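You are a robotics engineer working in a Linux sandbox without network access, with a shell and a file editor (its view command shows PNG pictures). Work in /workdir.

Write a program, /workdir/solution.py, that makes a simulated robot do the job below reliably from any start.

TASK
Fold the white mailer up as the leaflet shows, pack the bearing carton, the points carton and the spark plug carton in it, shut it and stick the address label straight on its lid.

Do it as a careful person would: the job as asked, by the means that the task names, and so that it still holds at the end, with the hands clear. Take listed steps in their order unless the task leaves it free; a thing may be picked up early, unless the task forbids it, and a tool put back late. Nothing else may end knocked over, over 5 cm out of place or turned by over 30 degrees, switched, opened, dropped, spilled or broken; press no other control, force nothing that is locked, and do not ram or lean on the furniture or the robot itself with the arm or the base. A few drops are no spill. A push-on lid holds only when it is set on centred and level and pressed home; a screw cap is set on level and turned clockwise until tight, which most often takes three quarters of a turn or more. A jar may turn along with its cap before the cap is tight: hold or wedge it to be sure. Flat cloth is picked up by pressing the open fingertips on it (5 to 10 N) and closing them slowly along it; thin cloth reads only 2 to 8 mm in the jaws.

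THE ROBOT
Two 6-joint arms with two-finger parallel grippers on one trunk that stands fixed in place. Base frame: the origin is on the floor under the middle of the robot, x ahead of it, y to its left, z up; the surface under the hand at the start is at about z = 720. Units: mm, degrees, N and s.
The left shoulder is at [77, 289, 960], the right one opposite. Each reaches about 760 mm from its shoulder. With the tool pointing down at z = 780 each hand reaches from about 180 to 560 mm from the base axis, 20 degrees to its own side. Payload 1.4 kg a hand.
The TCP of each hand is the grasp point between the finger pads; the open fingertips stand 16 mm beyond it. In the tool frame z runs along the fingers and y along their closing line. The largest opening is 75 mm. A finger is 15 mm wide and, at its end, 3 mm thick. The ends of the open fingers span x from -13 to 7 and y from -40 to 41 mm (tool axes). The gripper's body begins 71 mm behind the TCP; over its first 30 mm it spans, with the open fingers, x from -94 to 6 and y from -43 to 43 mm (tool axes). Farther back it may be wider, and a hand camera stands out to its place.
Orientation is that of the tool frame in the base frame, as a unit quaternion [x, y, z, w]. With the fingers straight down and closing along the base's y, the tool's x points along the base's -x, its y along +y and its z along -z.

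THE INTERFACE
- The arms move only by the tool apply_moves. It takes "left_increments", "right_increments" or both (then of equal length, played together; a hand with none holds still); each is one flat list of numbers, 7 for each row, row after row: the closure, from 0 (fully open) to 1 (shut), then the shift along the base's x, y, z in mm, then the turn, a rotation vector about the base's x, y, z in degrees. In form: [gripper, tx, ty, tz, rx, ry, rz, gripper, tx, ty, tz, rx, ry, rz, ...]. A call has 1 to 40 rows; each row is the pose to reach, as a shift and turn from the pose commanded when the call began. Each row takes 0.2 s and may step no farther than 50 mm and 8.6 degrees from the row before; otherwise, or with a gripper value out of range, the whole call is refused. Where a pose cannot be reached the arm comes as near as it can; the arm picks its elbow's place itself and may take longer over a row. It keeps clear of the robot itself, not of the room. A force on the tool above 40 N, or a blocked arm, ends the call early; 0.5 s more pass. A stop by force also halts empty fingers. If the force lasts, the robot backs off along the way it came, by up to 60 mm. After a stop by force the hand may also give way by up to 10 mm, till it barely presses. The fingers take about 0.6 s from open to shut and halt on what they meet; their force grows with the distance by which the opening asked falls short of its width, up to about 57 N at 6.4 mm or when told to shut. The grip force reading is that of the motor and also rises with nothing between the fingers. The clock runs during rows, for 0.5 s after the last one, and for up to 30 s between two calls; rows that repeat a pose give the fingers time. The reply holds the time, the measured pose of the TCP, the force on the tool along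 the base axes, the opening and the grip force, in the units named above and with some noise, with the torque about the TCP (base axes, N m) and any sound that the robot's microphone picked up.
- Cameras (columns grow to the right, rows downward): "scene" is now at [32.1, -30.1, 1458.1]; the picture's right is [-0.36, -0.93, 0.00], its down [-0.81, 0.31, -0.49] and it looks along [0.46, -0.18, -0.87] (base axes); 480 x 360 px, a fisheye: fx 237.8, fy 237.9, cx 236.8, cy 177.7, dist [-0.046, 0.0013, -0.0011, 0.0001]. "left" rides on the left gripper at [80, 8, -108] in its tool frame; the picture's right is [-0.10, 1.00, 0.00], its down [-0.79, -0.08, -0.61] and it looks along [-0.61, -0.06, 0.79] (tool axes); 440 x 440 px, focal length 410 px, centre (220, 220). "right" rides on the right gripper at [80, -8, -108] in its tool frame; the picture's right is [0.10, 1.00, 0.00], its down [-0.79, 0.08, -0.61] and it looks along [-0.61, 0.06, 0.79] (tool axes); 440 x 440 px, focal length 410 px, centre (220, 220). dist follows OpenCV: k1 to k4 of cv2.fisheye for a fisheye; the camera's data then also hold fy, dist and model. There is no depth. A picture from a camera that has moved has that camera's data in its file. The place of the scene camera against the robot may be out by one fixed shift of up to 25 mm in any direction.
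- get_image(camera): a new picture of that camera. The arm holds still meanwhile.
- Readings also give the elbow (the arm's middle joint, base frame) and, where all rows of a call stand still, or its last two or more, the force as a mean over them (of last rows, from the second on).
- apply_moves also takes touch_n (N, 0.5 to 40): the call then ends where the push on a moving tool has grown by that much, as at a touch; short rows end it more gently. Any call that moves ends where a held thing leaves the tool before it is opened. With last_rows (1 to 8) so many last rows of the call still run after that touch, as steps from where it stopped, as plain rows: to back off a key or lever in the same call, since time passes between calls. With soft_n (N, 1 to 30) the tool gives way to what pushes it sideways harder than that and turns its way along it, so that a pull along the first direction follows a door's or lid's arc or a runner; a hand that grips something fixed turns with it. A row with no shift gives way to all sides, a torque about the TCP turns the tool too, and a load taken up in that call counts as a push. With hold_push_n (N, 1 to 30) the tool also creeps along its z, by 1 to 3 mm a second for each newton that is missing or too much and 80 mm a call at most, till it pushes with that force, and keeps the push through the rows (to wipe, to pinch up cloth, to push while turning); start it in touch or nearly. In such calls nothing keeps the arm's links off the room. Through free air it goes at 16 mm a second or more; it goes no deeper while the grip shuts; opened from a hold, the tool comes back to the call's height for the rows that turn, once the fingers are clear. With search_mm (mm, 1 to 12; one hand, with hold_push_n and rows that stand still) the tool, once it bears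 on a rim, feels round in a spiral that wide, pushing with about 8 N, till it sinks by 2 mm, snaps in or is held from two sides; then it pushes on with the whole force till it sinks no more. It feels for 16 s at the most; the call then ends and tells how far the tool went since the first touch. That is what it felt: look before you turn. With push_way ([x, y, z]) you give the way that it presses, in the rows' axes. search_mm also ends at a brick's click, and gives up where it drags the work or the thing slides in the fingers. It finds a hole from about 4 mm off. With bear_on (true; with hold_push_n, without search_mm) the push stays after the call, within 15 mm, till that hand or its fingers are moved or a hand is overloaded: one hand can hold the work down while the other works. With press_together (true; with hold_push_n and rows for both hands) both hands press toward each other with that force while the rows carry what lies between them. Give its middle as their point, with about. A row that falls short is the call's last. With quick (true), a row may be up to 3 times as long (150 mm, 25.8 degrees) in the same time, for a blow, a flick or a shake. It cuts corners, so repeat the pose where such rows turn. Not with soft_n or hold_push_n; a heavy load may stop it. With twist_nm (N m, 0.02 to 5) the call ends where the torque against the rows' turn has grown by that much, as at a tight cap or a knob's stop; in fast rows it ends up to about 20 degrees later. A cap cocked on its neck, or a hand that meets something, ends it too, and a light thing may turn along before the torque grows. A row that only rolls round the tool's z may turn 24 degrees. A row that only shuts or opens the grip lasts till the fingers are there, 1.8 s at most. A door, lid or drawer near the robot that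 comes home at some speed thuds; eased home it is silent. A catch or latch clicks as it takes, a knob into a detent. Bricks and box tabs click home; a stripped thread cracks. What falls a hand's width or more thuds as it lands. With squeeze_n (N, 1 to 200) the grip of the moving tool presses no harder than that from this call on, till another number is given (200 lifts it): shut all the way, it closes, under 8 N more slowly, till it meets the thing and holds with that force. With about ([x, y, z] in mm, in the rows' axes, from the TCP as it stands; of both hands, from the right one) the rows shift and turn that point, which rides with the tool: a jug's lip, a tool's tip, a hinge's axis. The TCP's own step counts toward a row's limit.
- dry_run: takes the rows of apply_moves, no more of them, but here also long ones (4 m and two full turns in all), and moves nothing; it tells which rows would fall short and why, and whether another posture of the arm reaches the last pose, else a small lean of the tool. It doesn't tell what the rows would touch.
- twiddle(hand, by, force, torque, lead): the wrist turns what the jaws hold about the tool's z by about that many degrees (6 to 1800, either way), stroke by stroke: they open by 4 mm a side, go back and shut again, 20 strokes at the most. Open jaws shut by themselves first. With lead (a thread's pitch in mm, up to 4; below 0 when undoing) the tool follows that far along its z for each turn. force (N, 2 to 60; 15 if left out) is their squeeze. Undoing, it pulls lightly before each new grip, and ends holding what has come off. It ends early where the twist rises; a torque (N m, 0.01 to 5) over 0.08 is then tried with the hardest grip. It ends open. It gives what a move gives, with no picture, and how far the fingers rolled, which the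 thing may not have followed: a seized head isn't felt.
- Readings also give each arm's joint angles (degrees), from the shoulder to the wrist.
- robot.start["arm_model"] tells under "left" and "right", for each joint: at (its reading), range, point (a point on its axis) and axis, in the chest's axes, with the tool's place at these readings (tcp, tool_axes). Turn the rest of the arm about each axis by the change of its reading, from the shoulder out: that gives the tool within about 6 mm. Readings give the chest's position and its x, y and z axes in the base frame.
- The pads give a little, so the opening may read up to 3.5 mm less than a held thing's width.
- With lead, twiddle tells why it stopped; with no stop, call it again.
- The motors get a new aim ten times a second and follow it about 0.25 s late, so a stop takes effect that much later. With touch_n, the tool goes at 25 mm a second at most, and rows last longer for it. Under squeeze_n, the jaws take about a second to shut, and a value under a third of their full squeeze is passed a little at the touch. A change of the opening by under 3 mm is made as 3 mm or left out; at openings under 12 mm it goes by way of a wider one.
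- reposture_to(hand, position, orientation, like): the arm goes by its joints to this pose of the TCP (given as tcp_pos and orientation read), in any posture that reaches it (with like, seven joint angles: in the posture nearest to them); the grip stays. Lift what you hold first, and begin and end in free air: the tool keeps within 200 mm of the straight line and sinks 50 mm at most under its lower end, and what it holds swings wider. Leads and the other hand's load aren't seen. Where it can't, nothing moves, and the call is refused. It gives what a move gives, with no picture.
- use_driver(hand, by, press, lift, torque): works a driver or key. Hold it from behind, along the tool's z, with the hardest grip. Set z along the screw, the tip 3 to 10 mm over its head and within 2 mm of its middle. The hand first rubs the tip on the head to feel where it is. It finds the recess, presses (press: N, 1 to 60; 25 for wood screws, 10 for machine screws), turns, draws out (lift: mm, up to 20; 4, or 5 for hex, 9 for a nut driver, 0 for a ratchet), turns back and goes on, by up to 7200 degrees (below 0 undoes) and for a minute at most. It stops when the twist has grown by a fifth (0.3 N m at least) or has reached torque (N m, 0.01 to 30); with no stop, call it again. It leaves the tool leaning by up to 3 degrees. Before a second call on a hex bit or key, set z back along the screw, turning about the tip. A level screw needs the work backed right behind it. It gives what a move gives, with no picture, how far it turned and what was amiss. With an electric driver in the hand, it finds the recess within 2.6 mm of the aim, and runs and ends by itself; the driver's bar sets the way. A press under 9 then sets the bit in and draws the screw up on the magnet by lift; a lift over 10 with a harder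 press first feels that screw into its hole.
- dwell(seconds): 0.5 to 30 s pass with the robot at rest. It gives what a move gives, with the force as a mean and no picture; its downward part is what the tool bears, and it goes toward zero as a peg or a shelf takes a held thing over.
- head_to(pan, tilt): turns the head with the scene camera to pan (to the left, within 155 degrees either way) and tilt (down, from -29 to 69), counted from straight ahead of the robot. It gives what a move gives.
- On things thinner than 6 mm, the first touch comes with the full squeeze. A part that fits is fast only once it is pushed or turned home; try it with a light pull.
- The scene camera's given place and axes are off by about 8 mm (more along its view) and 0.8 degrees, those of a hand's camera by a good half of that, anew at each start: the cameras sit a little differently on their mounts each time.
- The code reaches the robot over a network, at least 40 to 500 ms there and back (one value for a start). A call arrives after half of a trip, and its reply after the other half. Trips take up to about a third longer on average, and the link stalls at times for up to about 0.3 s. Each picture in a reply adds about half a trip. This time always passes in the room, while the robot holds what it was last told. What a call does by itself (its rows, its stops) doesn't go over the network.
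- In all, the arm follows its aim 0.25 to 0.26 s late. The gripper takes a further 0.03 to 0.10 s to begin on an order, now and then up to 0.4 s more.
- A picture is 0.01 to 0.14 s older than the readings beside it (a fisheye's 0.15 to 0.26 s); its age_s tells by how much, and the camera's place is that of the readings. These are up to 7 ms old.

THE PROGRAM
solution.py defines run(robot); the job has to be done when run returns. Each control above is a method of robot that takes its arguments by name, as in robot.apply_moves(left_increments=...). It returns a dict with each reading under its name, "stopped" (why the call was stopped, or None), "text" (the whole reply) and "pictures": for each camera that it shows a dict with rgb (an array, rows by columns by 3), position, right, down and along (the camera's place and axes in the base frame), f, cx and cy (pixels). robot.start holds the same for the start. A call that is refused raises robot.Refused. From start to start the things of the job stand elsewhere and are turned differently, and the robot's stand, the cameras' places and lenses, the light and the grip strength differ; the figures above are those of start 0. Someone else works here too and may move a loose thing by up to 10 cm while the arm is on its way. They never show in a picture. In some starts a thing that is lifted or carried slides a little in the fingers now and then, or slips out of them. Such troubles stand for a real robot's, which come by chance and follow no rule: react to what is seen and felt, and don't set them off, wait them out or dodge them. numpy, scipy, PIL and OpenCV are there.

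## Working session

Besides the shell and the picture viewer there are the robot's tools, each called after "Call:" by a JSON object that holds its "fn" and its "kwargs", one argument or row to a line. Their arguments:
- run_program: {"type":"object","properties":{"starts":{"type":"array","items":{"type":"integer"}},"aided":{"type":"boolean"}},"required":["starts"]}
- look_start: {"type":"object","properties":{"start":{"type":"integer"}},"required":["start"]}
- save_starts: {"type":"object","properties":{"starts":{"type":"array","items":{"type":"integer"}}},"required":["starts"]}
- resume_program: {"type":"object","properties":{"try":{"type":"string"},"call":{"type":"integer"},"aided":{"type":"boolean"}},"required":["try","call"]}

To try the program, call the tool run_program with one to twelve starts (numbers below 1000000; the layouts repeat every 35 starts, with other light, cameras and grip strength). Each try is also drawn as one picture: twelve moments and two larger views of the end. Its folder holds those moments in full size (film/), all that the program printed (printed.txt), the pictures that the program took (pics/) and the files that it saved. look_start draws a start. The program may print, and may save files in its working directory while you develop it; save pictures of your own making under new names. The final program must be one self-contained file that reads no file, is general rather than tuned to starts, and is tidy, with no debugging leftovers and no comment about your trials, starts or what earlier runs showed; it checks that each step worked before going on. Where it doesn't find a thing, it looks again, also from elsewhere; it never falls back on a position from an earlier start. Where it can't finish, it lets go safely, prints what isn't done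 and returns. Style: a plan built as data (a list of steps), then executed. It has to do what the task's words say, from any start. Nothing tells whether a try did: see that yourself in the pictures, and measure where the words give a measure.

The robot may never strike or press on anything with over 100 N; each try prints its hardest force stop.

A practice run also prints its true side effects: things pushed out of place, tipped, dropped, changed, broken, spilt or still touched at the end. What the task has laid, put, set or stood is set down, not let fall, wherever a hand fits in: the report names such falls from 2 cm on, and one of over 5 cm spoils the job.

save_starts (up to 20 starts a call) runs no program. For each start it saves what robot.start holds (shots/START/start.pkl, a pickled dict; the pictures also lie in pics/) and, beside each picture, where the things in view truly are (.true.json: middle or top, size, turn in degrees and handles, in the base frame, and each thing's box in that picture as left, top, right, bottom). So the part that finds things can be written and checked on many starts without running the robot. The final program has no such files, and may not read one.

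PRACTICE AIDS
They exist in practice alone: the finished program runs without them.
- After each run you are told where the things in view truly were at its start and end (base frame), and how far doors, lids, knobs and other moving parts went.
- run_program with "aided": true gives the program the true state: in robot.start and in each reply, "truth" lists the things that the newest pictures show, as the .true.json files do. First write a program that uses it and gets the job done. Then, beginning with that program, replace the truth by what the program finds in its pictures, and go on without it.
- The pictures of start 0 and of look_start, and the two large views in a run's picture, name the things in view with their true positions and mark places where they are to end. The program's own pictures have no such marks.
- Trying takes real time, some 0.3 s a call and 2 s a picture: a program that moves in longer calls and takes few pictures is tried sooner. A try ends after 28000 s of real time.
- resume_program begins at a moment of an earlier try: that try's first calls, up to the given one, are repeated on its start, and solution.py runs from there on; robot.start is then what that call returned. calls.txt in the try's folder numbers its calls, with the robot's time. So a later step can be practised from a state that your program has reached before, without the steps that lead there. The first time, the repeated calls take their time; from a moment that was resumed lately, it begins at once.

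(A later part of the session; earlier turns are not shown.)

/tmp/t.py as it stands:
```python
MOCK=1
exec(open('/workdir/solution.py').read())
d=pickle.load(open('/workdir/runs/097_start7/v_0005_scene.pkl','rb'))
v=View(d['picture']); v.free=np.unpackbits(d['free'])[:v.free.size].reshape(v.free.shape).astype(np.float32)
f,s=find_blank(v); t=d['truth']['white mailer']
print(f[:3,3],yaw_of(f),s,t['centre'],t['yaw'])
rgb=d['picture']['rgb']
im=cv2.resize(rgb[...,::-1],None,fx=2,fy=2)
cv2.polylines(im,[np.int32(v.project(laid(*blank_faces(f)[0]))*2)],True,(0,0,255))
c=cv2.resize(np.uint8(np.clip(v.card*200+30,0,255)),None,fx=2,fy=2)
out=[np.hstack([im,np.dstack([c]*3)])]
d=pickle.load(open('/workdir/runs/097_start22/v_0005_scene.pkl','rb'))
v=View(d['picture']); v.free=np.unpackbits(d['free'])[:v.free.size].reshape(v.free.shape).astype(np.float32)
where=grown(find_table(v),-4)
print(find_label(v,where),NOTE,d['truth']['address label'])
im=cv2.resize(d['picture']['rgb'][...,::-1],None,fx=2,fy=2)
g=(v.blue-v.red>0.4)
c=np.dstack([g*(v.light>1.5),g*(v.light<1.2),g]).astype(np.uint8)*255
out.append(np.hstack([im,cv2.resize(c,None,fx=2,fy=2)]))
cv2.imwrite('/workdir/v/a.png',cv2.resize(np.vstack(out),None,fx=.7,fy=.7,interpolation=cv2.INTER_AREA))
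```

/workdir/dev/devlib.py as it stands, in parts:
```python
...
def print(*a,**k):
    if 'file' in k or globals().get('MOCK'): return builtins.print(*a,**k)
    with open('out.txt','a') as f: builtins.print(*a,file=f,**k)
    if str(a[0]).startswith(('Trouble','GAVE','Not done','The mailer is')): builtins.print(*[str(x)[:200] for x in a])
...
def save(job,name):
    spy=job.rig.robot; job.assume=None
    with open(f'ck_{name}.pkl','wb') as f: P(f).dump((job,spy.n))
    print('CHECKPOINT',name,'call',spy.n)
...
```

View /workdir/runs/112_start1037/film.png

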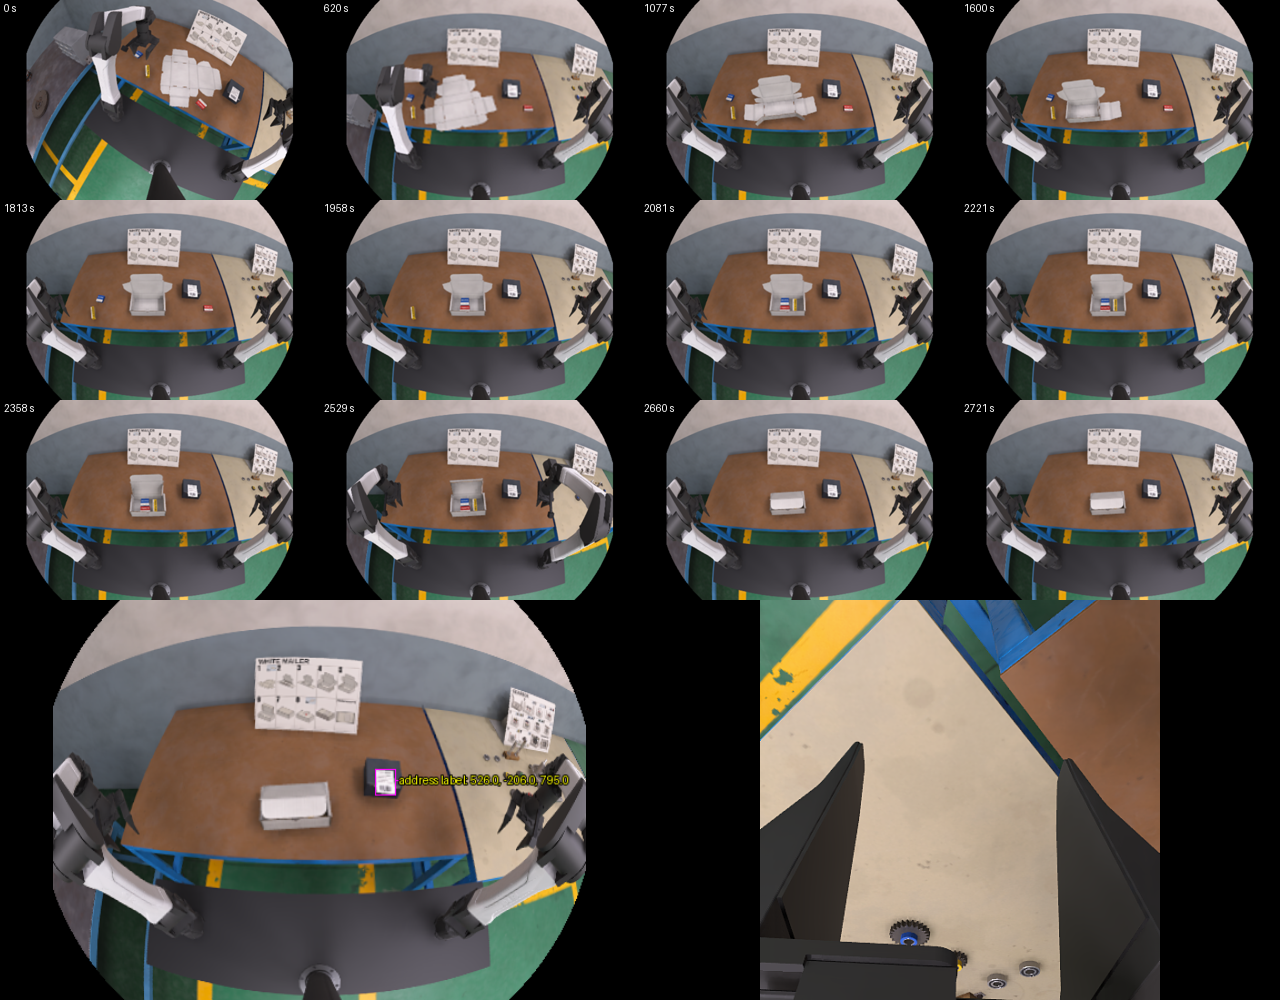

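View /workdir/runs/112_start1047/film.png

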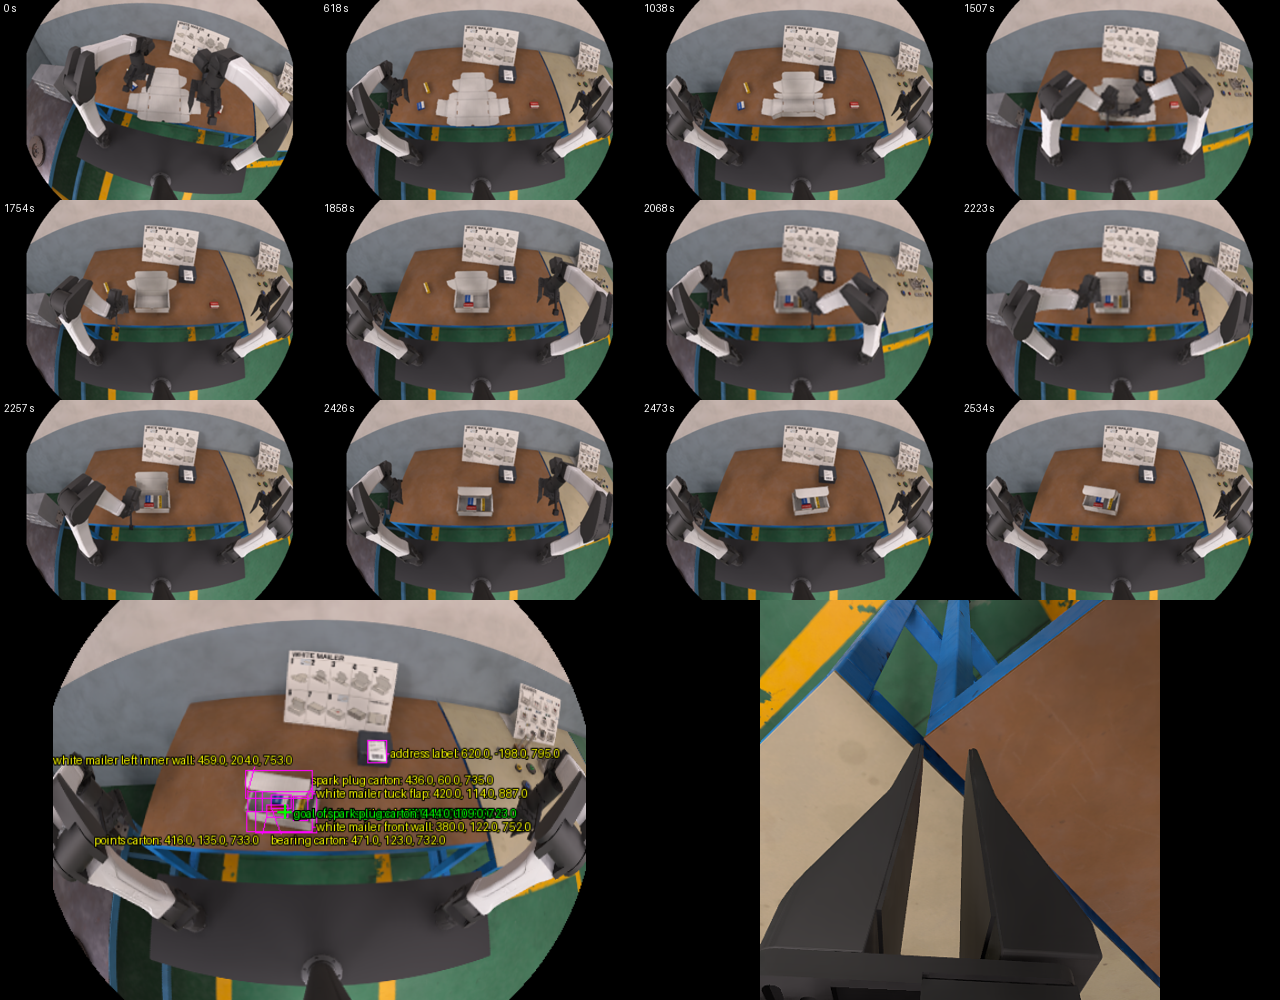

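```bash
cd /workdir && cat src/g_lid.py && cat src/k_plan.py; ls runs/112_start1037 runs/112_start1037/pics | head -30
```

```text
# ---------------------------------------------------------------- the lid

LID = 61.5                      # the height of the shut lid
TRAY = {**STANDING, **{side + part: angle for side in ("left ", "right ") for part, angle in (
    ("front ear", 90), ("back ear", 90), ("outer", 90), ("top", 80), ("inner", 100))}}


def hold_side(job, arm):
    """Holds the mailer by its side wall."""
    jaws = lambda height=0: shift(-99.5, -26, 44 + height) @ heading(90, 45, 180)
    job.swing(arm, Way(jaws(70), 40))
    job.confirm()
    job.move(arm, jaws(70), jaws())
    job.rig.settle(arm)
    job.rig.grip(arm, 0, 26)
    job.move(arm, Way(push=(0, 0, -12)))
    job.confirm()

    def release():
        job.move(arm, SLACK)
        job.rig.grip(arm, 40)
        job.move(arm, jaws(70))
    return release


def at_flap(panel, lid, angle, point, slant, camera, tilt=0):
    """Jaws either side of a flap's plane, at a point of its crease's frame; they point at the crease, but for slant."""
    return crease(panel, {**TRAY, "lid": lid}) @ ry(-angle) @ shift(*point) @ ry(-tilt) @ tool(
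        (0, 0, 0), (-cos(slant), sin(slant), 0), (camera * sin(slant), camera * cos(slant), 0))


def turn_flap(job, arm, panel, along, slant, moment, lids):
    """Turns the tuck or a wing in between the fingers, while the lid goes through the given angles."""
    def turned(a, share):
        lid = np.interp(a, (0, 105), lids)
        tip, hinge = at_flap(panel, lid, a, (26, along, 0), slant, 1), crease(panel, {**TRAY, "lid": lid})
        force = 0 * UP if "wing" in panel else rotate(rx(lid), BACK) * (moment + 4 * (lids[0] - lid)) / 120
        torque = -hinge[:3, 1] * moment - np.cross(tip[:3, 3] - apply(hinge, (0, along, 0)), force)
        return Way(tip, 0, share * np.r_[force, torque])

    #@ nm=panel.replace('left',arm.name); K=('lid','tuck','Llidwing','Rlidwing','fW','bW'); base={**job.assume}; job.assume=base; TOUCH.add(nm)
    astride = lambda off: at_flap(panel, -lids[0] / 7, 0, (26 + off * cos(slant), along - off * sin(slant), 0), slant, 1, lids[0])
    job.swing(arm, Way(astride(70), 68))
    job.move(arm, astride(0))
    job.rig.settle(arm)
    job.move(arm, Way(turned(0, 0).tip, 20), speed=60)
    job.rig.grip(arm, 0)
    if arm.opening < 0.9:
        raise Moved("the flap isn't between the fingers")
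    #@ brief(job,'pinched',arm,arm.name,*K); job.assume=lambda s:{**base,nm:105*s,'lid':np.interp(s,(0,1),lids)}
    job.follow(arm, *[turned(a, min(1, a / 30)) for a in steps(0, 105, 10)], most=3)
    job.rig.wait(8)
    if arm.opening < 0.9:
        raise Failed("the flap has slipped from the fingers")
    #@ brief(job,'turned',arm,'scene',*K); job.assume=lambda s:{**base,nm:105-40*s,'lid':np.interp(105-40*s,(0,105),lids)}
    job.move(arm, *[turned(a, (a - 65) / 40) for a in steps(105, 65, 10)])
    #@ job.assume=job.assume(1)
    job.rig.grip(arm, 24)
    job.draw_back(arm, 70)
    #@ brief(job,'let go',arm,'',*K)


def flatten_wing(job, arm):
    """Squeezes a wing that has been turned in flat against the lid, so that it keeps more than a right angle."""
    def beside(x, width):
        """One finger is just behind the lid, with its tip so far out from the wing's crease."""
        return at_flap("left wing", 0, 0, (x, -190, width / 2 - 5), 35, -1)

    def astride(x, width=44):
        return Way(beside(x, width), width, (np.interp(x, (-25, 0, 25, 35), (3.2, 4.5, 1.4, 0)), 0, 0))

    #@ nm=arm.name+' wing'; K=('lid','tuck','Llidwing','Rlidwing','LWtop','RWtop'); base={**job.assume}; job.assume=base; TOUCH.add(nm); lids=(0,0)
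    job.swing(arm, Way(astride(50).tip @ shift(z=-35), 44))
    job.move(arm, astride(50))
    job.rig.settle(arm)
    #@ brief(job,'before',arm,arm.name,*K); job.assume=lambda s:{**base,nm:65+60*s*s,'lid':np.interp(s,(0,.67),lids)}
    job.follow(arm, *map(astride, steps(50, -25, 7)), most=6)
    #@ brief(job,'astride',arm,arm.name,*K); job.assume=None
    job.move(arm, astride(-25, 14), speed=30)
    job.rig.grip(arm, 0)
    job.move(arm, SLACK)
    job.rig.wait(10)
    #@ brief(job,'flat',arm,arm.name,*K)
    job.move(arm, Way(beside(-25, 72), 72), beside(40, 72), speed=50)
    #@ job.assume={**base,nm:103,'lid':lids[1]/2}; brief(job,'flap done',arm,'scene',*K)


def fold_wing(job, arm):
    #@ job.assume={**job.angles}; TOUCH.update([a+b for a in ('left ','right ') for b in ('outer','inner','top','front ear')])
    release = hold_side(job, job.other(arm))
    if job.angles.get(arm.name + " wing", 0) < 45:
        turn_flap(job, arm, "left wing", -205, 33, 160, (0, 0))
        job.angles[arm.name + " wing"] = 65
    flatten_wing(job, arm)
    job.angles[arm.name + " wing"] = 103
    job.stand_off(arm)
    release()
    job.stand_off(job.other(arm))


def fold_tuck(job, arm):
    #@ job.assume={**job.angles}
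    if job.angles.get("tuck", 0) > 40:
        return
    release = hold_side(job, job.other(arm))
    turn_flap(job, arm, "tuck", 65, -14, 280, (15, -28))
    job.angles.update(lid=-5, tuck=58)
    job.stand_off(arm)
    release()
    job.stand_off(job.other(arm))


def shut_lid(job, arm):
    """Brings the lid down with one finger on it, while the other keeps the tuck turned in. That pushes the mailer
    back, so the other hand backs it up."""
    helper = job.other(arm)

    def jaws(lid, point, tilt, slant, width, finger):
        T = at_flap("tuck", lid, 0, (point[0], -24, point[2]), slant, 1, tilt)
        return T @ shift(0, -finger * np.sign(T[:3, 1] @ rotate(rx(lid), -BACK)) * width / 2, 0)

    def push(lid, along, onto):
        return rotate(crease("tuck", {**TRAY, "lid": lid}), (-along, 0, onto))

    def tucking(tuck):
        lid, tilt, slant, width, along, onto = between(tuck, (
            (58, -5, 12, -48, 58, 0, 0), (62, 5, 5, -46, 58, 1.5, 0.4), (70, 13, 0, -42, 58, 3, 0.2),
            (82, 15, -10, -38, 58, 4.3, 0), (95, 14, -18, -35, 54, 5.5, -0.3), (113, 14, -28, -35, 46, 6.6, -0.6)))
        return Way(jaws(lid, apply(ry(-tuck), (40, 0, -1.4)), tilt, slant, width, 1), width, push(lid, along, onto))

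    def astride(lid, along=7.0):
        onto = np.interp(lid, (14, 30), (0, 2.2 - along / 7))
        return Way(jaws(lid, (-30, 0, -1.4), -30, -35, 33, -1), 33, push(lid, along, onto), loose=push(lid, 1, 0))

    def pressing(lid, width=66):
        return Way(jaws(lid, (-30, 0, -1.4), -10 - 0.7 * lid, -35, width, -1), width, -3.5 * UP)

    def backing(force=0.0, off=0.0):
        return Way(shift(-26 - off, 68 + off / 2, 46 + off) @ heading(-3, 45, 90), 0, -force * BACK, loose=BACK)

    #@ K=('lid','tuck','Llidwing','Rlidwing','fW','bW'); base={**TRAY,'tuck':58,'left wing':104,'right wing':104}; job.assume={**base,'lid':-5}; TOUCH.update(['lid','front','tuck'])
    if job.setbacks and job.angles["lid"] > 20:
        raise Failed("the lid has sprung back half way, and the tuck isn't in")
    job.swing(helper, backing(off=70))
    job.swing(arm, Way(shift(-50, 0, 25) @ tucking(58).tip, 58))
    job.confirm()
    job.move(arm, shift(z=14) @ tucking(58).tip)
    job.rig.settle(arm)
    #@ brief(job,'before',arm,arm.name,*K)
    for tuck in (58, 60, 62, 66, *steps(66, 113, 6), 113):
        #@ job.assume={**base,'lid':np.interp(tuck,(58,62,70),(-5,5,14)),'tuck':tuck}
        job.follow(arm, tucking(tuck), most=3)
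        #@ brief(job,'t%d'%tuck,arm,arm.name*int(tuck in(62,113)),*K,wait=0)
    job.move(helper, shift(0, 14) @ backing().tip, backing(0.8), speed=80)
    job.rig.grip(arm, 33)
    #@ brief(job,'backed',helper,helper.name,*K); brief(job,'   ',arm,'',wait=0)
    for lid in steps(14, 66, 7):
        #@ job.assume={**base,'lid':lid,'tuck':114}
        way = astride(lid)
        job.rig.follow(job.placed({arm: [way], helper: [backing(max(0.8, way.push[1] - 0.5))]}), most=3)
        #@ brief(job,'a%d'%lid,arm,arm.name*int(lid>65),*K,wait=0)
    job.rig.move(job.placed({arm: [Way(pressing(68, 33).tip, 33, push(68, 2, 3))], helper: [backing(1.0)]}), 60)
    job.move(helper, Way(shift(0, 14) @ backing().tip, push=(0, 0, 0)), backing(off=70))
    #@ brief(job,'turned',arm,arm.name,*K,wait=0)
    for lid in (70, 74, 78, 83, 88, 90):
        #@ job.assume={**base,'lid':lid,'tuck':np.interp(lid,(70,90),(104,90))}
        job.follow(arm, pressing(lid), most=2, speed=50)
        #@ brief(job,'p%d'%lid,arm,arm.name*int(lid==78),*K,wait=0)
        if (arm.tip - arm.wanted)[2, 3] > 12:
            break
    job.move(arm, SLACK, shift(z=80) @ pressing(lid).tip, speed=40)
    job.angles.update(lid=85, tuck=95)
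    job.stand_off(arm, helper)


def press_lid(job, arm):
    """Presses the lid, with the tuck in, right down and gives its creases time to set."""
    job.locate()
    arm, spot = job.nearer(arm), lambda lid: apply(folded("lid", {**TRAY, "lid": lid}), (-24, 218, 0))
    steep = job.downward(arm, spot(80), 0)
    on_lid = lambda lid, height=0: shift(*spot(lid) + height * UP) @ steep
    start = min(job.angles["lid"] - 6, 84)
    job.swing(arm, Way(on_lid(start, 40), 0))
    job.confirm()
    job.move(arm, on_lid(start, 40), on_lid(start))
    job.rig.settle(arm, tries=2)
    job.follow(arm, *[Way(on_lid(lid), push=-4 * UP, loose=UP) for lid in steps(start, 90, 5)], most=2, speed=40)
    job.move(arm, Way(push=-10 * UP))
    job.rig.wait(8)
    #@ brief(job,'home',arm,'','lid','tuck')
    job.move(arm, SLACK, on_lid(90, 60), speed=50)
    job.angles.update(lid=90, tuck=90)
    job.stand_off(arm)


def lid_is_down(least, job, arm):
    """Looks at the lid from the side; tells whether it has come down to an angle."""
    job.locate(guesses=[{**TRAY, "left wing": 103, "right wing": 103, "lid": lid, "tuck": tuck}
                        for lid, tuck in ((0, 58), (40, 65), (72, 102), (90, 90))])
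    helper = job.nearer(job.other(arm))
    job.swing(helper, Way(shift(-150, 0, 120) @ heading(0, 82, 180), OPEN))
    job.angles["lid"] = job.fit(job.look(helper), job.frame, ["lid"])[1]["lid"]
    #@ brief(job,'lid seen at %.0f'%job.angles['lid'],helper,helper.name,'lid','tuck','LWtop','RWtop')
    job.stand_off(helper)
    return job.angles["lid"] > least


# ---------------------------------------------------------------- the plan

class Step:
    """One step of the job: what to do, where the mailer lies for it, and how to tell that it worked.

    bends gives, for each crease that the step moves, its usual angle afterwards, and the least and most allowed.
    """

    def __init__(self, title, action, *arguments, bends=None, check=None, at=None, tries=3):
        self.title, self.action, self.arguments = title, action, arguments
        self.bends, self.check, self.at, self.tries = bends or {}, check, at, tries
        self.usual = {name: angles[0] for name, angles in self.bends.items()}

    def do(self, job):
        if self.at:
            bring(job, self.at)
        self.action(job, *self.arguments)
        job.angles.update(self.usual)
        if self.at or self.bends:
            job.locate(*self.bends)
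        for name, (_, *limits) in self.bends.items():
            if limits and not limits[0] <= job.angles[name] <= limits[1]:
                raise Failed("the %s stands at %.0f degrees" % (name, job.angles[name]))
        if self.check and not self.check(job, *self.arguments):
            raise Failed("it isn't seen to be done")


def look_round(job):
    job.rig.call("head_to", **HEAD)
    job.frame = job.sight_blank()[0]
    job.map_table()


def learn_errors(job, count):
    job.calibrate(count)
    job.map_table()


def side_steps(arm, station):
    side = arm.name
    return [Step("fold the %s ears in" % side, fold_ears, arm, at=station,
                 bends={side + " front ear": (92, 40, 120), side + " back ear": (92, 40, 120),
                        "front": (90, 74, 110), "back": (90, 74, 110)}),
            Step("roll the %s wall over" % side, fold_side, arm, at=station, tries=5,
                 bends={side + " outer": (90, 80, 100), side + " top": (80,), side + " inner": (100, 60, 160)})]


def make_plan(job):
    left, right = job.arms
    return [
        Step("find the things", look_round),
        Step("check the arms and cameras", learn_errors, 9),
        Step("lay the mailer ready", learn_errors, 7, at=NEAR),
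        Step("lift the left wing's edge", prise_wing, left, at=NEAR, tries=6),
        Step("lift the right wall's edge", prise_side, right, at=PRISING, tries=6),
        Step("lift the left wall's edge", prise_side, left, at=PRISING, tries=6),
        Step("lift the front wall's edge", prise_front, left, at=PRISING, tries=6),
        Step("fold the front wall up", fold_front, left, at=FLAT,
             bends={"left front ear": (-30,), "right front ear": (-30,), "front": (84, 68, 110)}),
        Step("fold the back wall up", fold_back, left, at=FLAT,
             bends={"left wing": (5,), "left back ear": (-20,), "right back ear": (-20,), "back": (85, 68, 110), "lid": (0,)}),
        *side_steps(left, LEFT_SIDE),
        *side_steps(right, RIGHT_SIDE),
        *[Step("pack the " + carton.name, pack, carton, at=SHUTTING, check=is_packed, tries=6) for carton in job.cartons],
        Step("fold the left wing in", fold_wing, left, at=SHUTTING, bends={"left wing": (103, 93, 160)}),
        Step("fold the right wing in", fold_wing, right, at=SHUTTING, bends={"right wing": (103, 93, 160)}),
        Step("fold the tuck in", fold_tuck, right, at=SHUTTING, tries=5),
        Step("shut the lid", shut_lid, right, at=SHUTTING, check=partial(lid_is_down, 62)),
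        Step("press the lid home", press_lid, right, check=partial(lid_is_down, 84)),
        Step("take the label", peel_label, right),
        Step("lay the label on the lid", stick_label, right, tries=6),
        Step("press the label down", rub_label, right, check=label_is_on)]


def let_go(job, for_good=False):
    """Brings both hands clear, whatever they were doing. A carton in the fingers is set down first; the label is
    kept unless it is for good."""
    keeper = job.right if job.pinch and not for_good else None
    acts = [job.relax]
    if job.held:
        acts += [partial(put_back, job)]
    if job.pinch and for_good:
        acts += [partial(leave_label, job, job.right)]
    for arm in sorted(job.arms, key=lambda arm: -arm.wanted[2, 3]):
        if arm is not keeper:
            acts += [partial(open_up, job, arm), partial(job.draw_back, arm, 70, speed=50)]
        acts += [partial(job.park, arm)]
    for act in acts:
        try:
            act()
        except (Failed, job.rig.robot.Refused):
            for arm in job.arms:
                arm.goal = arm.q.copy()
    job.held = None


def open_up(job, arm):
    arm.load = 0
    job.rig.grip(arm, min(arm.opening + 16, OPEN))


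def carry_out(job, step):
    """Tries a step till it works. After a setback the hands let go, and the step goes on from what is then seen."""
    before, disturbed = {name: job.angles.get(name, 0.0) for name in step.bends}, False
    for job.setbacks in range(step.tries):
        try:
            if disturbed and step.bends:
                job.locate(*step.bends, guesses=(before, step.usual))
            if not (disturbed and step.check and step.check(job, *step.arguments)):
                step.do(job)
            return True
        except (Failed, job.rig.robot.Refused) as trouble:
            print("Trouble as I tried to %s: %s." % (step.title, trouble))
            #@ if not globals().get('MOCK'): show(job,'trouble','scene','left','right')
            #@ if STRICT and not isinstance(trouble,Moved) and not re.search('slipped|in the fingers',str(trouble)): return False
            disturbed = disturbed or not isinstance(trouble, Moved)
            let_go(job)
    return False


def run(robot):
    job = Job(robot)
    plan = make_plan(job)
    for number, step in enumerate(plan):
        if not carry_out(job, step):
            if job.pinch:
                let_go(job, for_good=True)
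            print("Not done: " + "; ".join(step.title for step in plan[number:]) + ".")
            return
    job.park()
    print("The mailer is folded, packed, shut and labelled.")
runs/112_start1037:
calls.txt
film
film.png
pics
printed.txt
solution.py

runs/112_start1037/pics:
000_left.json
000_left.png
000_right.json
000_right.png
000_scene.json
000_scene.png
006_scene.json
006_scene.png
010_left.json
010_left.png
014_left.json
014_left.png
017_left.json
017_left.png
021_left.json
021_left.png
025_left.json
025_left.png
028_left.json
028_left.png
032_left.json
```

```bash
cd /workdir && cat dev/t.py; tail -n 215 runs/112_start1047/calls.txt | cut -c1-150 | awk 'NR%1==0' | head -215 | grep -n -E "get_image|dwell" | tail -40; ls runs/112_start1047/pics | grep png | sort -n | tail -32 | tr '\n' ' '; ls runs/112_start1047/film
```

```text
_restore=restore
def restore(robot,run,name):
    job=_restore(robot,run,name)
    for a in job.arms: a.read(robot.start); a.goal=a.q.copy(); a.aim=a.q.copy(); a.adrift=True; a.width=min(a.opening,OPEN)
    job.rig.calls+=500
    return job
def run(robot):
    play(robot,14,15,('109_start47','s13'))
81:1272 2270.9 s dwell
83:1274 2272.9 s dwell
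85:1276 2274.9 s dwell
89:1280 2280.6 s dwell
101:1292 2303.6 s dwell
104:1295 2308.9 s dwell
109:1300 2320.0 s dwell
112:1303 2327.0 s dwell
113:1304 2327.1 s get_image
116:1307 2334.1 s dwell
117:1308 2334.3 s get_image
120:1311 2351.5 s dwell
121:1312 2351.7 s get_image
123:1314 2354.5 s dwell
125:1316 2356.6 s dwell
127:1318 2358.6 s dwell
129:1320 2360.6 s dwell
146:1337 2385.3 s dwell
165:1356 2426.2 s dwell
166:1357 2426.4 s get_image
168:1359 2435.1 s dwell
169:1360 2435.2 s get_image
171:1362 2442.0 s dwell
172:1363 2442.2 s get_image
174:1365 2449.8 s dwell
175:1366 2449.9 s get_image
179:1370 2454.9 s dwell
183:1374 2462.6 s dwell
186:1377 2472.6 s dwell
187:1378 2472.8 s get_image
189:1380 2481.6 s dwell
190:1381 2481.7 s get_image
194:1385 2486.9 s dwell
198:1389 2493.2 s dwell
201:1392 2503.4 s dwell
202:1393 2503.5 s get_image
204:1395 2513.1 s dwell
205:1396 2513.2 s get_image
209:1400 2518.3 s dwell
213:1404 2524.6 s dwell
1028_scene.png 1034_right.png 1054_scene.png 1057_scene.png 1078_scene.png 1081_scene.png 1087_left.png 1103_scene.png 1106_scene.png 1128_scene.png 1131_scene.png 1134_scene.png 1148_scene.png 1213_scene.png 1217_scene.png 1220_scene.png 1234_scene.png 1299_scene.png 1303_scene.png 1306_scene.png 1317_scene.png 1354_scene.png 1358_scene.png 1362_scene.png 1407_scene.png 1410_left.png 1413_scene.png 1416_scene.png 1428_scene.png 1431_scene.png 1443_scene.png 1446_scene.png 00_0s.png
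01_618s.png
02_1038s.png
03_1507s.png
04_1754s.png
05_1858s.png
06_2068s.png
07_2223s.png
08_2257s.png
09_2426s.png
10_2473s.png
11_2534s.png
```

```bash
cd /workdir && tail -n 12 runs/112_start1047/calls.txt | cut -c1-250; cat src/e_job.py
```

```text
1395 2513.1 s dwell
1396 2513.2 s get_image
1397 2515.2 s apply_moves
1398 2516.1 s apply_moves
1399 2517.1 s apply_moves
1400 2518.3 s dwell
1401 2520.8 s apply_moves
1402 2522.4 s apply_moves
1403 2523.4 s apply_moves
1404 2524.6 s dwell
1405 2526.9 s apply_moves
1406 2534.2 s apply_moves
# ---------------------------------------------------------------- the robot at the table

HEAD = dict(pan=0.0, tilt=58.0)
CREASES = {      # how far each kind may have sprung since it was last seen, and the angles that it may stand at
    "front": (4, 0, 100), "back": (4, 0, 100), "lid": (5, -60, 100), "tuck": (6, 0, 140), "ear": (10, -60, 100),
    "wing": (8, -30, 140), "inner": (6, 0, 110), "outer": (2, 0, 100), "top": (3, 0, 100)}


def face_points(faces, step=12.0):
    """Points on the edges of faces, and on the lines from there to their middles."""
    rims = [apply(T, np.vstack([edge_points(polygon, min(step, np.ptp(polygon, axis=0).max() - 1))[0],
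                                np.c_[polygon, np.zeros(len(polygon))]])) for T, polygon in faces]
    return np.vstack([np.linspace(rim, rim.mean(0), 3, endpoint=False).reshape(-1, 3) for rim in rims])


def footprint(polygons):
    """The cells of the map that some outlines cover."""
    mask = np.zeros(GRID.shape[:2], np.uint8)
    for polygon in polygons:
        cv2.fillPoly(mask, [np.round(cell(polygon) * 8).astype(np.int32)], 1, shift=3)
    return mask > 0


def laid(T, polygon):
    return apply(T, np.c_[polygon, np.zeros(len(polygon))])


def distance_to(cells):
    """A function that gives how far points lie from some cells of the map."""
    distances = PITCH * np.minimum(cv2.distanceTransform((~cells).astype(np.uint8), cv2.DIST_L2, 5), 200)
    return lambda points: sample(distances, cell(points))


class Job:
    """The robot, and what it knows of the things on the table."""

    def __init__(self, robot):
        self.rig = Rig(robot)
        self.left, self.right = self.arms = self.rig.arms
        self.survey = Survey(self.arms)
        self.masks = {}             # where each hand's open fingers leave its camera's view free
        self.frame = None           # the mailer's
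        self.angles = {}            # of its creases that have been bent
        self.cartons = list_cartons()       # those that are still on the table
        self.label = None           # its frame on the feeder
        self.table = self.tall = self.clutter = np.zeros(GRID.shape[:2], bool)
        self.scene = None, None     # the count of calls when the newest scene picture was taken, and that picture
        self.held = None            # the hand, the carton in it, the grasp and the carton's width there
        self.pinch = None           # while the label is in the fingers: their slant and the camera's side
        self.setbacks = 0           # how often the present step has failed
        self.firmer = {}            # for each hand and edge that has slipped, the factor on the next squeeze
        self.backdrop = 1.0         # where the scene camera has the bare table behind the mailer

    def other(self, arm):
        return self.right if arm is self.left else self.left

    def nearer(self, arm):
        """This arm or, if the mailer lies well over on the other one's side, that one."""
        return arm if self.frame[1, 3] * arm.side > -25 else self.other(arm)

    # Looking

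    def look(self, arm=None):
        """A picture from an arm's camera or from the scene camera, with its corrected pose."""
        name = arm.name if arm else "scene"
        if not arm and self.scene[0] == self.rig.calls:
            return copy(self.scene[1])
        self.rig.wait()
        view = View(self.rig.call("get_image", camera=name)["pictures"][name])
        if arm:
            view.given, view.pose = arm.q, arm.camera(arm.q, arm.errors)
            view.free = self.masks.get(arm, view.free)
        else:
            view.given, view.pose = view.pose, view.pose @ nudge(self.survey.scene_error)
        for seen in self.arms:
            if seen is not arm:
                view.hide(*seen.body(seen.q, seen.opening))
        #@ log_view(self,view,name)
        if not arm:
            self.scene = self.rig.calls, view
        return copy(view)

    def locate(self, *unsure, guesses=({},)):
        """Finds the mailer anew, and the angles of its creases; those named may stand at any angle."""
        for _ in range(2):
            view = self.look()
            view.free = view.free * self.backdrop
            frame, angles, share = max((self.fit(view, self.frame, unsure, {**self.angles, **guess}) for guess in guesses),
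                                       key=lambda fit: fit[2])
            if share < 0.92:
                frame, angles, share = self.fit(view, frame, unsure, angles)
            if share < 0.85:
                other = seek(view, [(np.clip(2 * view.card, 0, 1), lambda T: mailer_faces(T, self.angles))],
                             self.frame, 126, range(-35, 36, 5), 6.0)
                frame, angles, share = max((frame, angles, share), self.fit(view, other, unsure), key=lambda fit: fit[2])
            #@ log_locate(self,frame,angles,share,unsure)
            if share > 0.55:
                self.frame, self.angles = frame, angles
                return
            self.park()
        raise Failed("the mailer isn't seen as it should be")

    def fit(self, view, frame, unsure, angles=None):
        angles = dict(angles or self.angles)
        for _ in range(2 if unsure else 1):
            for name in unsure:
                angles[name] = best_angle(view, frame, angles, name, np.arange(*CREASES[name.split()[-1]][1:], 8.0))
                angles[name] = best_angle(view, frame, angles, name, angles[name] + np.arange(-6, 7, 2.0))
            frame, angles, share = fit_mailer(view, frame, angles, {name: CREASES[name.split()[-1]][0] for name in angles})
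        return frame, angles, share

    def confirm(self, keep=0):
        """With a hand on its way to the mailer: checks that it still lies there. A change under keep is put down to
        the hand in the picture."""
        before = self.frame
        self.locate()
        if max(np.divide(gap(before, self.frame), (15, 6))) > 1:
            raise Moved("the mailer has been moved")
        if (np.multiply(gap(before, self.frame), (1, 2)) < keep).all():
            self.frame = before

    def find(self, finder, what):
        """Looks for a thing with the scene camera, then with the hands' cameras from round the table."""
        where = grown(self.table, -4)
        frame = finder(self.look(), where)
        if frame is None:
            self.park()
            frame = finder(self.look(), where)
        for arm in self.arms:
            for x, y, azimuth in ((330, 430, 60), (470, 400, 20), (420, 220, 0)):
                if frame is None:
                    self.swing_to(arm, Way(shift(x, y * arm.side, TABLE + 280) @ heading(azimuth * arm.side, 95, 180), OPEN))
                    frame = finder(self.look(arm), where)
            if frame is None:
                self.park(arm)
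        if frame is None:
            raise Failed("the %s isn't found" % what)
        return frame

    def map_table(self):
        """Finds the table and all that stands on it."""
        self.park()
        view = self.look()
        self.table = find_table(view)
        self.label = self.find(find_label, "label")
        for carton in self.cartons:
            carton.frame = self.find(carton.find, carton.name)
        loose = grown(view.cover(blank_faces(self.frame) + [f for c in self.cartons for f in c.faces(c.frame)]), 4)
        feeder = view.cover(feeder_faces(self.label) + label_faces(self.label))
        other = grown((view.foreign > 0.6) & ~loose & (view.free > 0), -1)
        self.tall = grown(grown(view.plan(other & ~grown(feeder, 4)) > 0.5, -2) & grown(self.table, -8), 3)
        self.clutter = self.tall | footprint(laid(*face) for face in feeder_faces(self.label) + label_faces(self.label))
        top = view.cover([(shift(z=TABLE), cv2.convexHull(np.float32(GRID[self.table][:, :2]))[:, 0])])
        self.backdrop = 1.0 - grown(other | (feeder > 0) | (top == 0), 2)
        #@ log_map(self,view)

    # Moving through free air

    def things(self, but=None):
        """The faces of the mailer, the feeder and the cartons on the table."""
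        faces = mailer_faces(self.frame, self.angles)[::2] if self.frame is not None else []
        if self.label is not None:
            faces += feeder_faces(self.label) + label_faces(self.label) + label_faces(shift(z=14) @ self.label)
        for carton in self.cartons:
            faces += carton.faces(carton.frame) if carton is not but and carton.frame is not None else []
        return faces

    def obstacles(self, but=None):
        faces, rim = self.things(but), GRID[self.tall & ~grown(self.tall, -1)][::3]
        walls = [rim + (0.15 * z, 0, TABLE + z) for z in range(10, 300, 30)]
        return cKDTree(np.vstack(walls + [face_points(faces) if faces else [UP]]))

    def clearance(self, arm, q, width, obstacles, load=0.0):
        """How far an arm, with a load of some radius in its fingers, keeps from the things, the table and the other arm."""
        middles, radii = arm.body(q, width)
        other = self.other(arm)
        others, sizes = other.body(other.goal, other.width)
        tip = arm.tip_at(q)[:3, 3]
        return min((obstacles.query(middles)[0] - radii).min(), (middles[:, 2] - radii).min() - TABLE,
                   (np.linalg.norm(middles[:, None] - others, axis=2) - radii[:, None] - sizes).min(),
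                   obstacles.query(tip)[0] - load)

    def swing_to(self, arm, way):
        """Takes a hand by its joints to a pose, over whatever stands between."""
        way, obstacles = as_way(way), self.obstacles(self.held and self.held[1])
        width = max(arm.width, way.width or 0)
        clear = lambda q: self.clearance(arm, q, width, obstacles, arm.load)
        end = arm.solve(way.tip)
        if arm.adrift and not arm.load and clear(arm.goal) > 30:
            self.rig.anchor(arm)
        ends, routes = [(arm.tip_at(q), clear(q)) for q in (arm.goal, end)], []
        needed = lambda q: min(16, *(room - 3 + 0.25 * gap(arm.tip_at(q), T)[0] for T, room in ends))
        for rise in (0, 25, 50, 90, 140, 200):
            level = min(arm.wanted[2, 3], way.tip[2, 3]) + rise
            try:
                route = [arm.solve(shift(z=max(level - T[2, 3], rise / 2)) @ T) for T in (arm.wanted, way.tip) if rise] + [end]
            except Failed:
                continue
            routes.append((min(clear(q) - needed(q) for a, b in zip([arm.goal] + route, route)
                               for q in np.linspace(a, b, 3 + int(np.abs(b - a).max() / 6))), route))
            if routes[-1][0] >= 0:
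                break
        route = max(routes, key=lambda found: found[0] - len(found[1]) * 0.1)[1]
        #@ spare=max(found[0] for found in routes)
        #@ if spare<0: print('   tight swing',arm.name,round(spare),way.tip[:3,3].round(),[round(e[1]) for e in ends])
        self.rig.move({arm: [Way(joints=q) for q in route[:-1]] + [Way(width=way.width, joints=end)]}, 120 if arm.load else 200)
        if arm.adrift and not arm.load and clear(end) > 30:
            self.rig.anchor(arm)

    def park(self, *arms):
        for arm in arms or sorted(self.arms, key=lambda arm: -arm.wanted[2, 3]):
            rest = tool((230, 500 * arm.side, 930), -UP, rotate(rz(45 * arm.side), (-1, 0, 0)))
            if gap(arm.wanted, rest)[0] > 5:
                self.swing_to(arm, rest)

    # Paths at the mailer are given in its frame and as for the left hand; the right hand mirrors them.

    def placed(self, paths):
        return {arm: [as_way(way).placed(self.frame, arm.side) for way in ways] for arm, ways in paths.items()}

    def handiest(self, arm, choices, ways_for):
        """The first of some choices whose ways a hand reaches with room to spare, or else the one with the most room."""
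        return max(choices, key=lambda choice: min(8, arm.room(*(way.tip for way in self.placed({arm: ways_for(choice)})[arm]))))

    def downward(self, arm, point, azimuth):
        """A steep heading, toward azimuth if it can be, with which a hand reaches a point of the mailer."""
        headings = [heading(a, dip, 180) for dip in (78, 64, 50) for a in (azimuth, 40)]
        return self.handiest(arm, headings, lambda T: [Way(shift(*point) @ shift(z=z) @ T) for z in (0, 40)])

    def move(self, arm, *ways, **options):
        self.rig.move(self.placed({arm: ways}), **options)

    def follow(self, arm, *ways, **options):
        self.rig.follow(self.placed({arm: ways}), **options)

    def swing(self, arm, way):
        self.swing_to(arm, self.placed({arm: [way]})[arm][0])

    def draw_back(self, arm, distance, **options):
        self.rig.move({arm: [SLACK, arm.wanted @ shift(z=-distance)]}, **options)

    def stand_off(self, *arms):
        """Takes hands to where they wait beside the mailer without hiding it."""
        for arm in arms:
            self.swing_to(arm, shift(330, np.clip(self.frame[1, 3], -40, 120) + 370 * arm.side, TABLE + 190)
                          @ heading(15 * arm.side, 80, 180))

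    def relax(self):
        """Takes the push off both hands, and leaves them where they are."""
        for arm in self.arms:
            arm.goal, arm.push, arm.extra = arm.q.copy(), np.zeros(6), np.zeros(3)
            self.rig.move({arm: [SLACK]})

    # Calibration

    def survey_poses(self, arm, count):
        """Varied poses, well over the table, from which a hand's camera sees the blank."""
        random, poses, obstacles = np.random.default_rng(len(self.survey.sightings)), [], self.obstacles()
        while len(poses) < count:
            T = rz(random.uniform(-80, 20) * arm.side) @ ry(180 - random.uniform(-20, 45)) @ rx(random.uniform(-25, 25))
            T = T @ rz(random.uniform(-100, 100))
            camera = T @ inv(TIP) @ arm.lens
            target = apply(self.frame, [random.uniform(-130, 130), random.uniform(-60, 170), 0])
            T[:3, 3] = target - rotate(camera, [0, -0.2, 1]) * random.uniform(230, 340) - camera[:3, 3]
            q, room = arm.exact(T)
            if room > 12 and camera[2, 2] < -0.55 and T[2, 3] > TABLE + 115 and T[0, 3] > 230:
                if self.clearance(arm, q, OPEN, obstacles) > 45:
                    poses.append(q)
        route = [arm.goal]
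        while poses:
            route.append(poses.pop(int(np.argmin([np.abs(q - route[-1]).max() for q in poses]))))
        return route[1:]

    def sight_blank(self):
        """Finds the flat blank with the scene camera."""
        self.park()
        view = self.look()
        frame, share = find_blank(view)
        if share < 0.55:
            raise Failed("the flat mailer isn't found")
        return frame, view

    def calibrate(self, count):
        """Learns the errors of the arms and cameras from pictures of the blank where it lies now."""
        survey = self.survey
        self.frame, scene = self.sight_blank()
        survey.places.append([*self.frame[:2, 3], yaw_of(self.frame)])
        survey.add(None, scene, scene.given, *match_blank(scene, self.frame, 3)[:2])
        for arm in self.arms:
            views = []
            for q in self.survey_poses(arm, count):
                self.swing_to(arm, Way(arm.tip_at(q), OPEN))
                views.append(self.look(arm))
            if gap(self.sight_blank()[0], on_table(*survey.places[-1]))[0] > 8:
                raise Moved("the mailer has been moved")
            if arm not in self.masks:
                tips, hand = find_tips(views)
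                survey.tips[arm], self.masks[arm] = (views[0], tips), 1.0 - grown(hand, 3).astype(np.float32)
            used = 0
            for view in views:
                view.free, view.pose = self.masks[arm], arm.camera(view.given, arm.errors)
                frame, information, share = match_blank(view, on_table(*survey.places[-1]), 45 if used < 3 else 15)
                if share > 0.7:
                    survey.add(arm, view, view.given, frame, information)
                    survey.solve()
                    used += 1
            #@ print('   cal',arm.name,used)
            if used < count / 2:
                raise Failed("the %s hand's camera doesn't see the blank well" % arm.name)
        self.frame = on_table(*survey.places[-1])
```

```bash
cd /workdir && cat > dev/strip.py <<'E'
import sys,glob,re
from PIL import Image, ImageDraw
run=sys.argv[1]; lo=int(sys.argv[2]); hi=int(sys.argv[3]) if len(sys.argv)>3 else 99999
fs=sorted(glob.glob('runs/%s/pics/*.png'%run),key=lambda f:int(re.search(r'/(\d+)_',f[len('runs/')+len(run):]).group(1)))
out=[]
for f in fs:
    n=int(f.split('/')[-1].split('_')[0])
    if lo<=n<=hi:
        im=Image.open(f).convert('RGB')
        if 'scene' in f: im=im.crop((150,100,310,260)).resize((400,400),Image.LANCZOS)
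        else: im=im.resize((400,400))
        ImageDraw.Draw(im).text((3,3),f.split('/')[-1],fill='yellow'); out.append(im)
C=4; R=(len(out)+C-1)//C
S=Image.new('RGB',(400*C,400*R))
for i,im in enumerate(out): S.paste(im,(400*(i%C),400*(i//C)))
S.save('v/a.png'); print(len(out))
E
python3 dev/strip.py 112_start1047 1299 1446
```

```text
15
```

View /workdir/v/a.png

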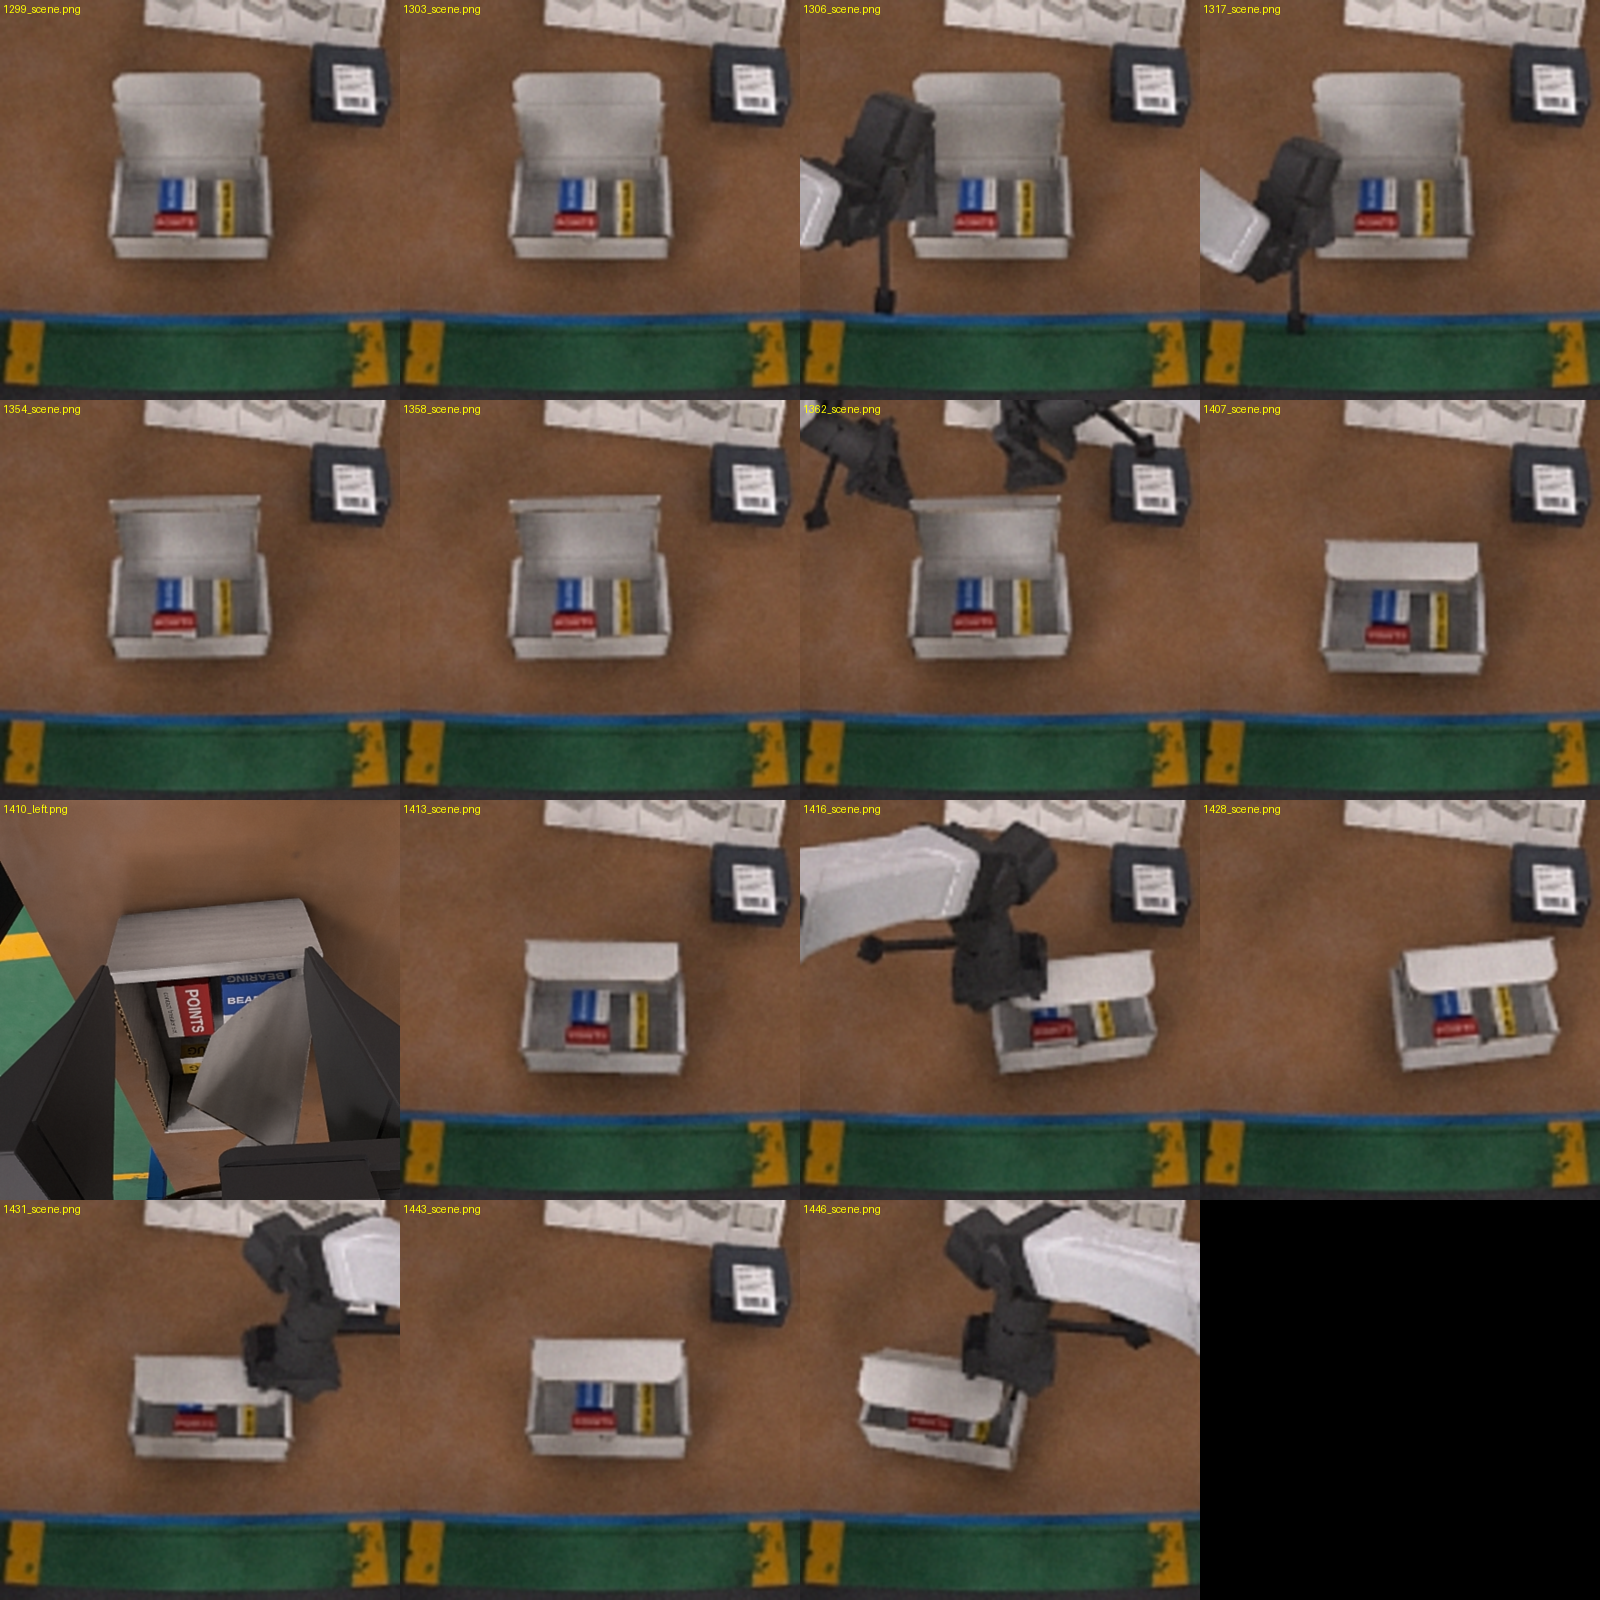

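```bash
cd /workdir && ls runs/112_start1037/pics | grep png | sort -n | tail -22 | tr '\n' ' '; python3 dev/strip.py 112_start1037 1440 1700; cat dev/build.sh; sed -n 1,200p dev/x.py
```

```text
1346_scene.png 1350_scene.png 1353_scene.png 1367_scene.png 1431_scene.png 1435_scene.png 1438_scene.png 1452_scene.png 1483_scene.png 1486_scene.png 1500_scene.png 1537_scene.png 1541_scene.png 1545_scene.png 1595_scene.png 1598_left.png 1611_scene.png 1614_left.png 1618_scene.png 1630_scene.png 1633_left.png 1637_scene.png 15
#!/bin/bash
cd /workdir; cat src/*.py dev/devlib.py dev/shape.py $1 | sed -E 's/^( *)#@ /\1/' > solution.py; python3 -m py_compile solution.py
def run(robot):
    go(robot)
```

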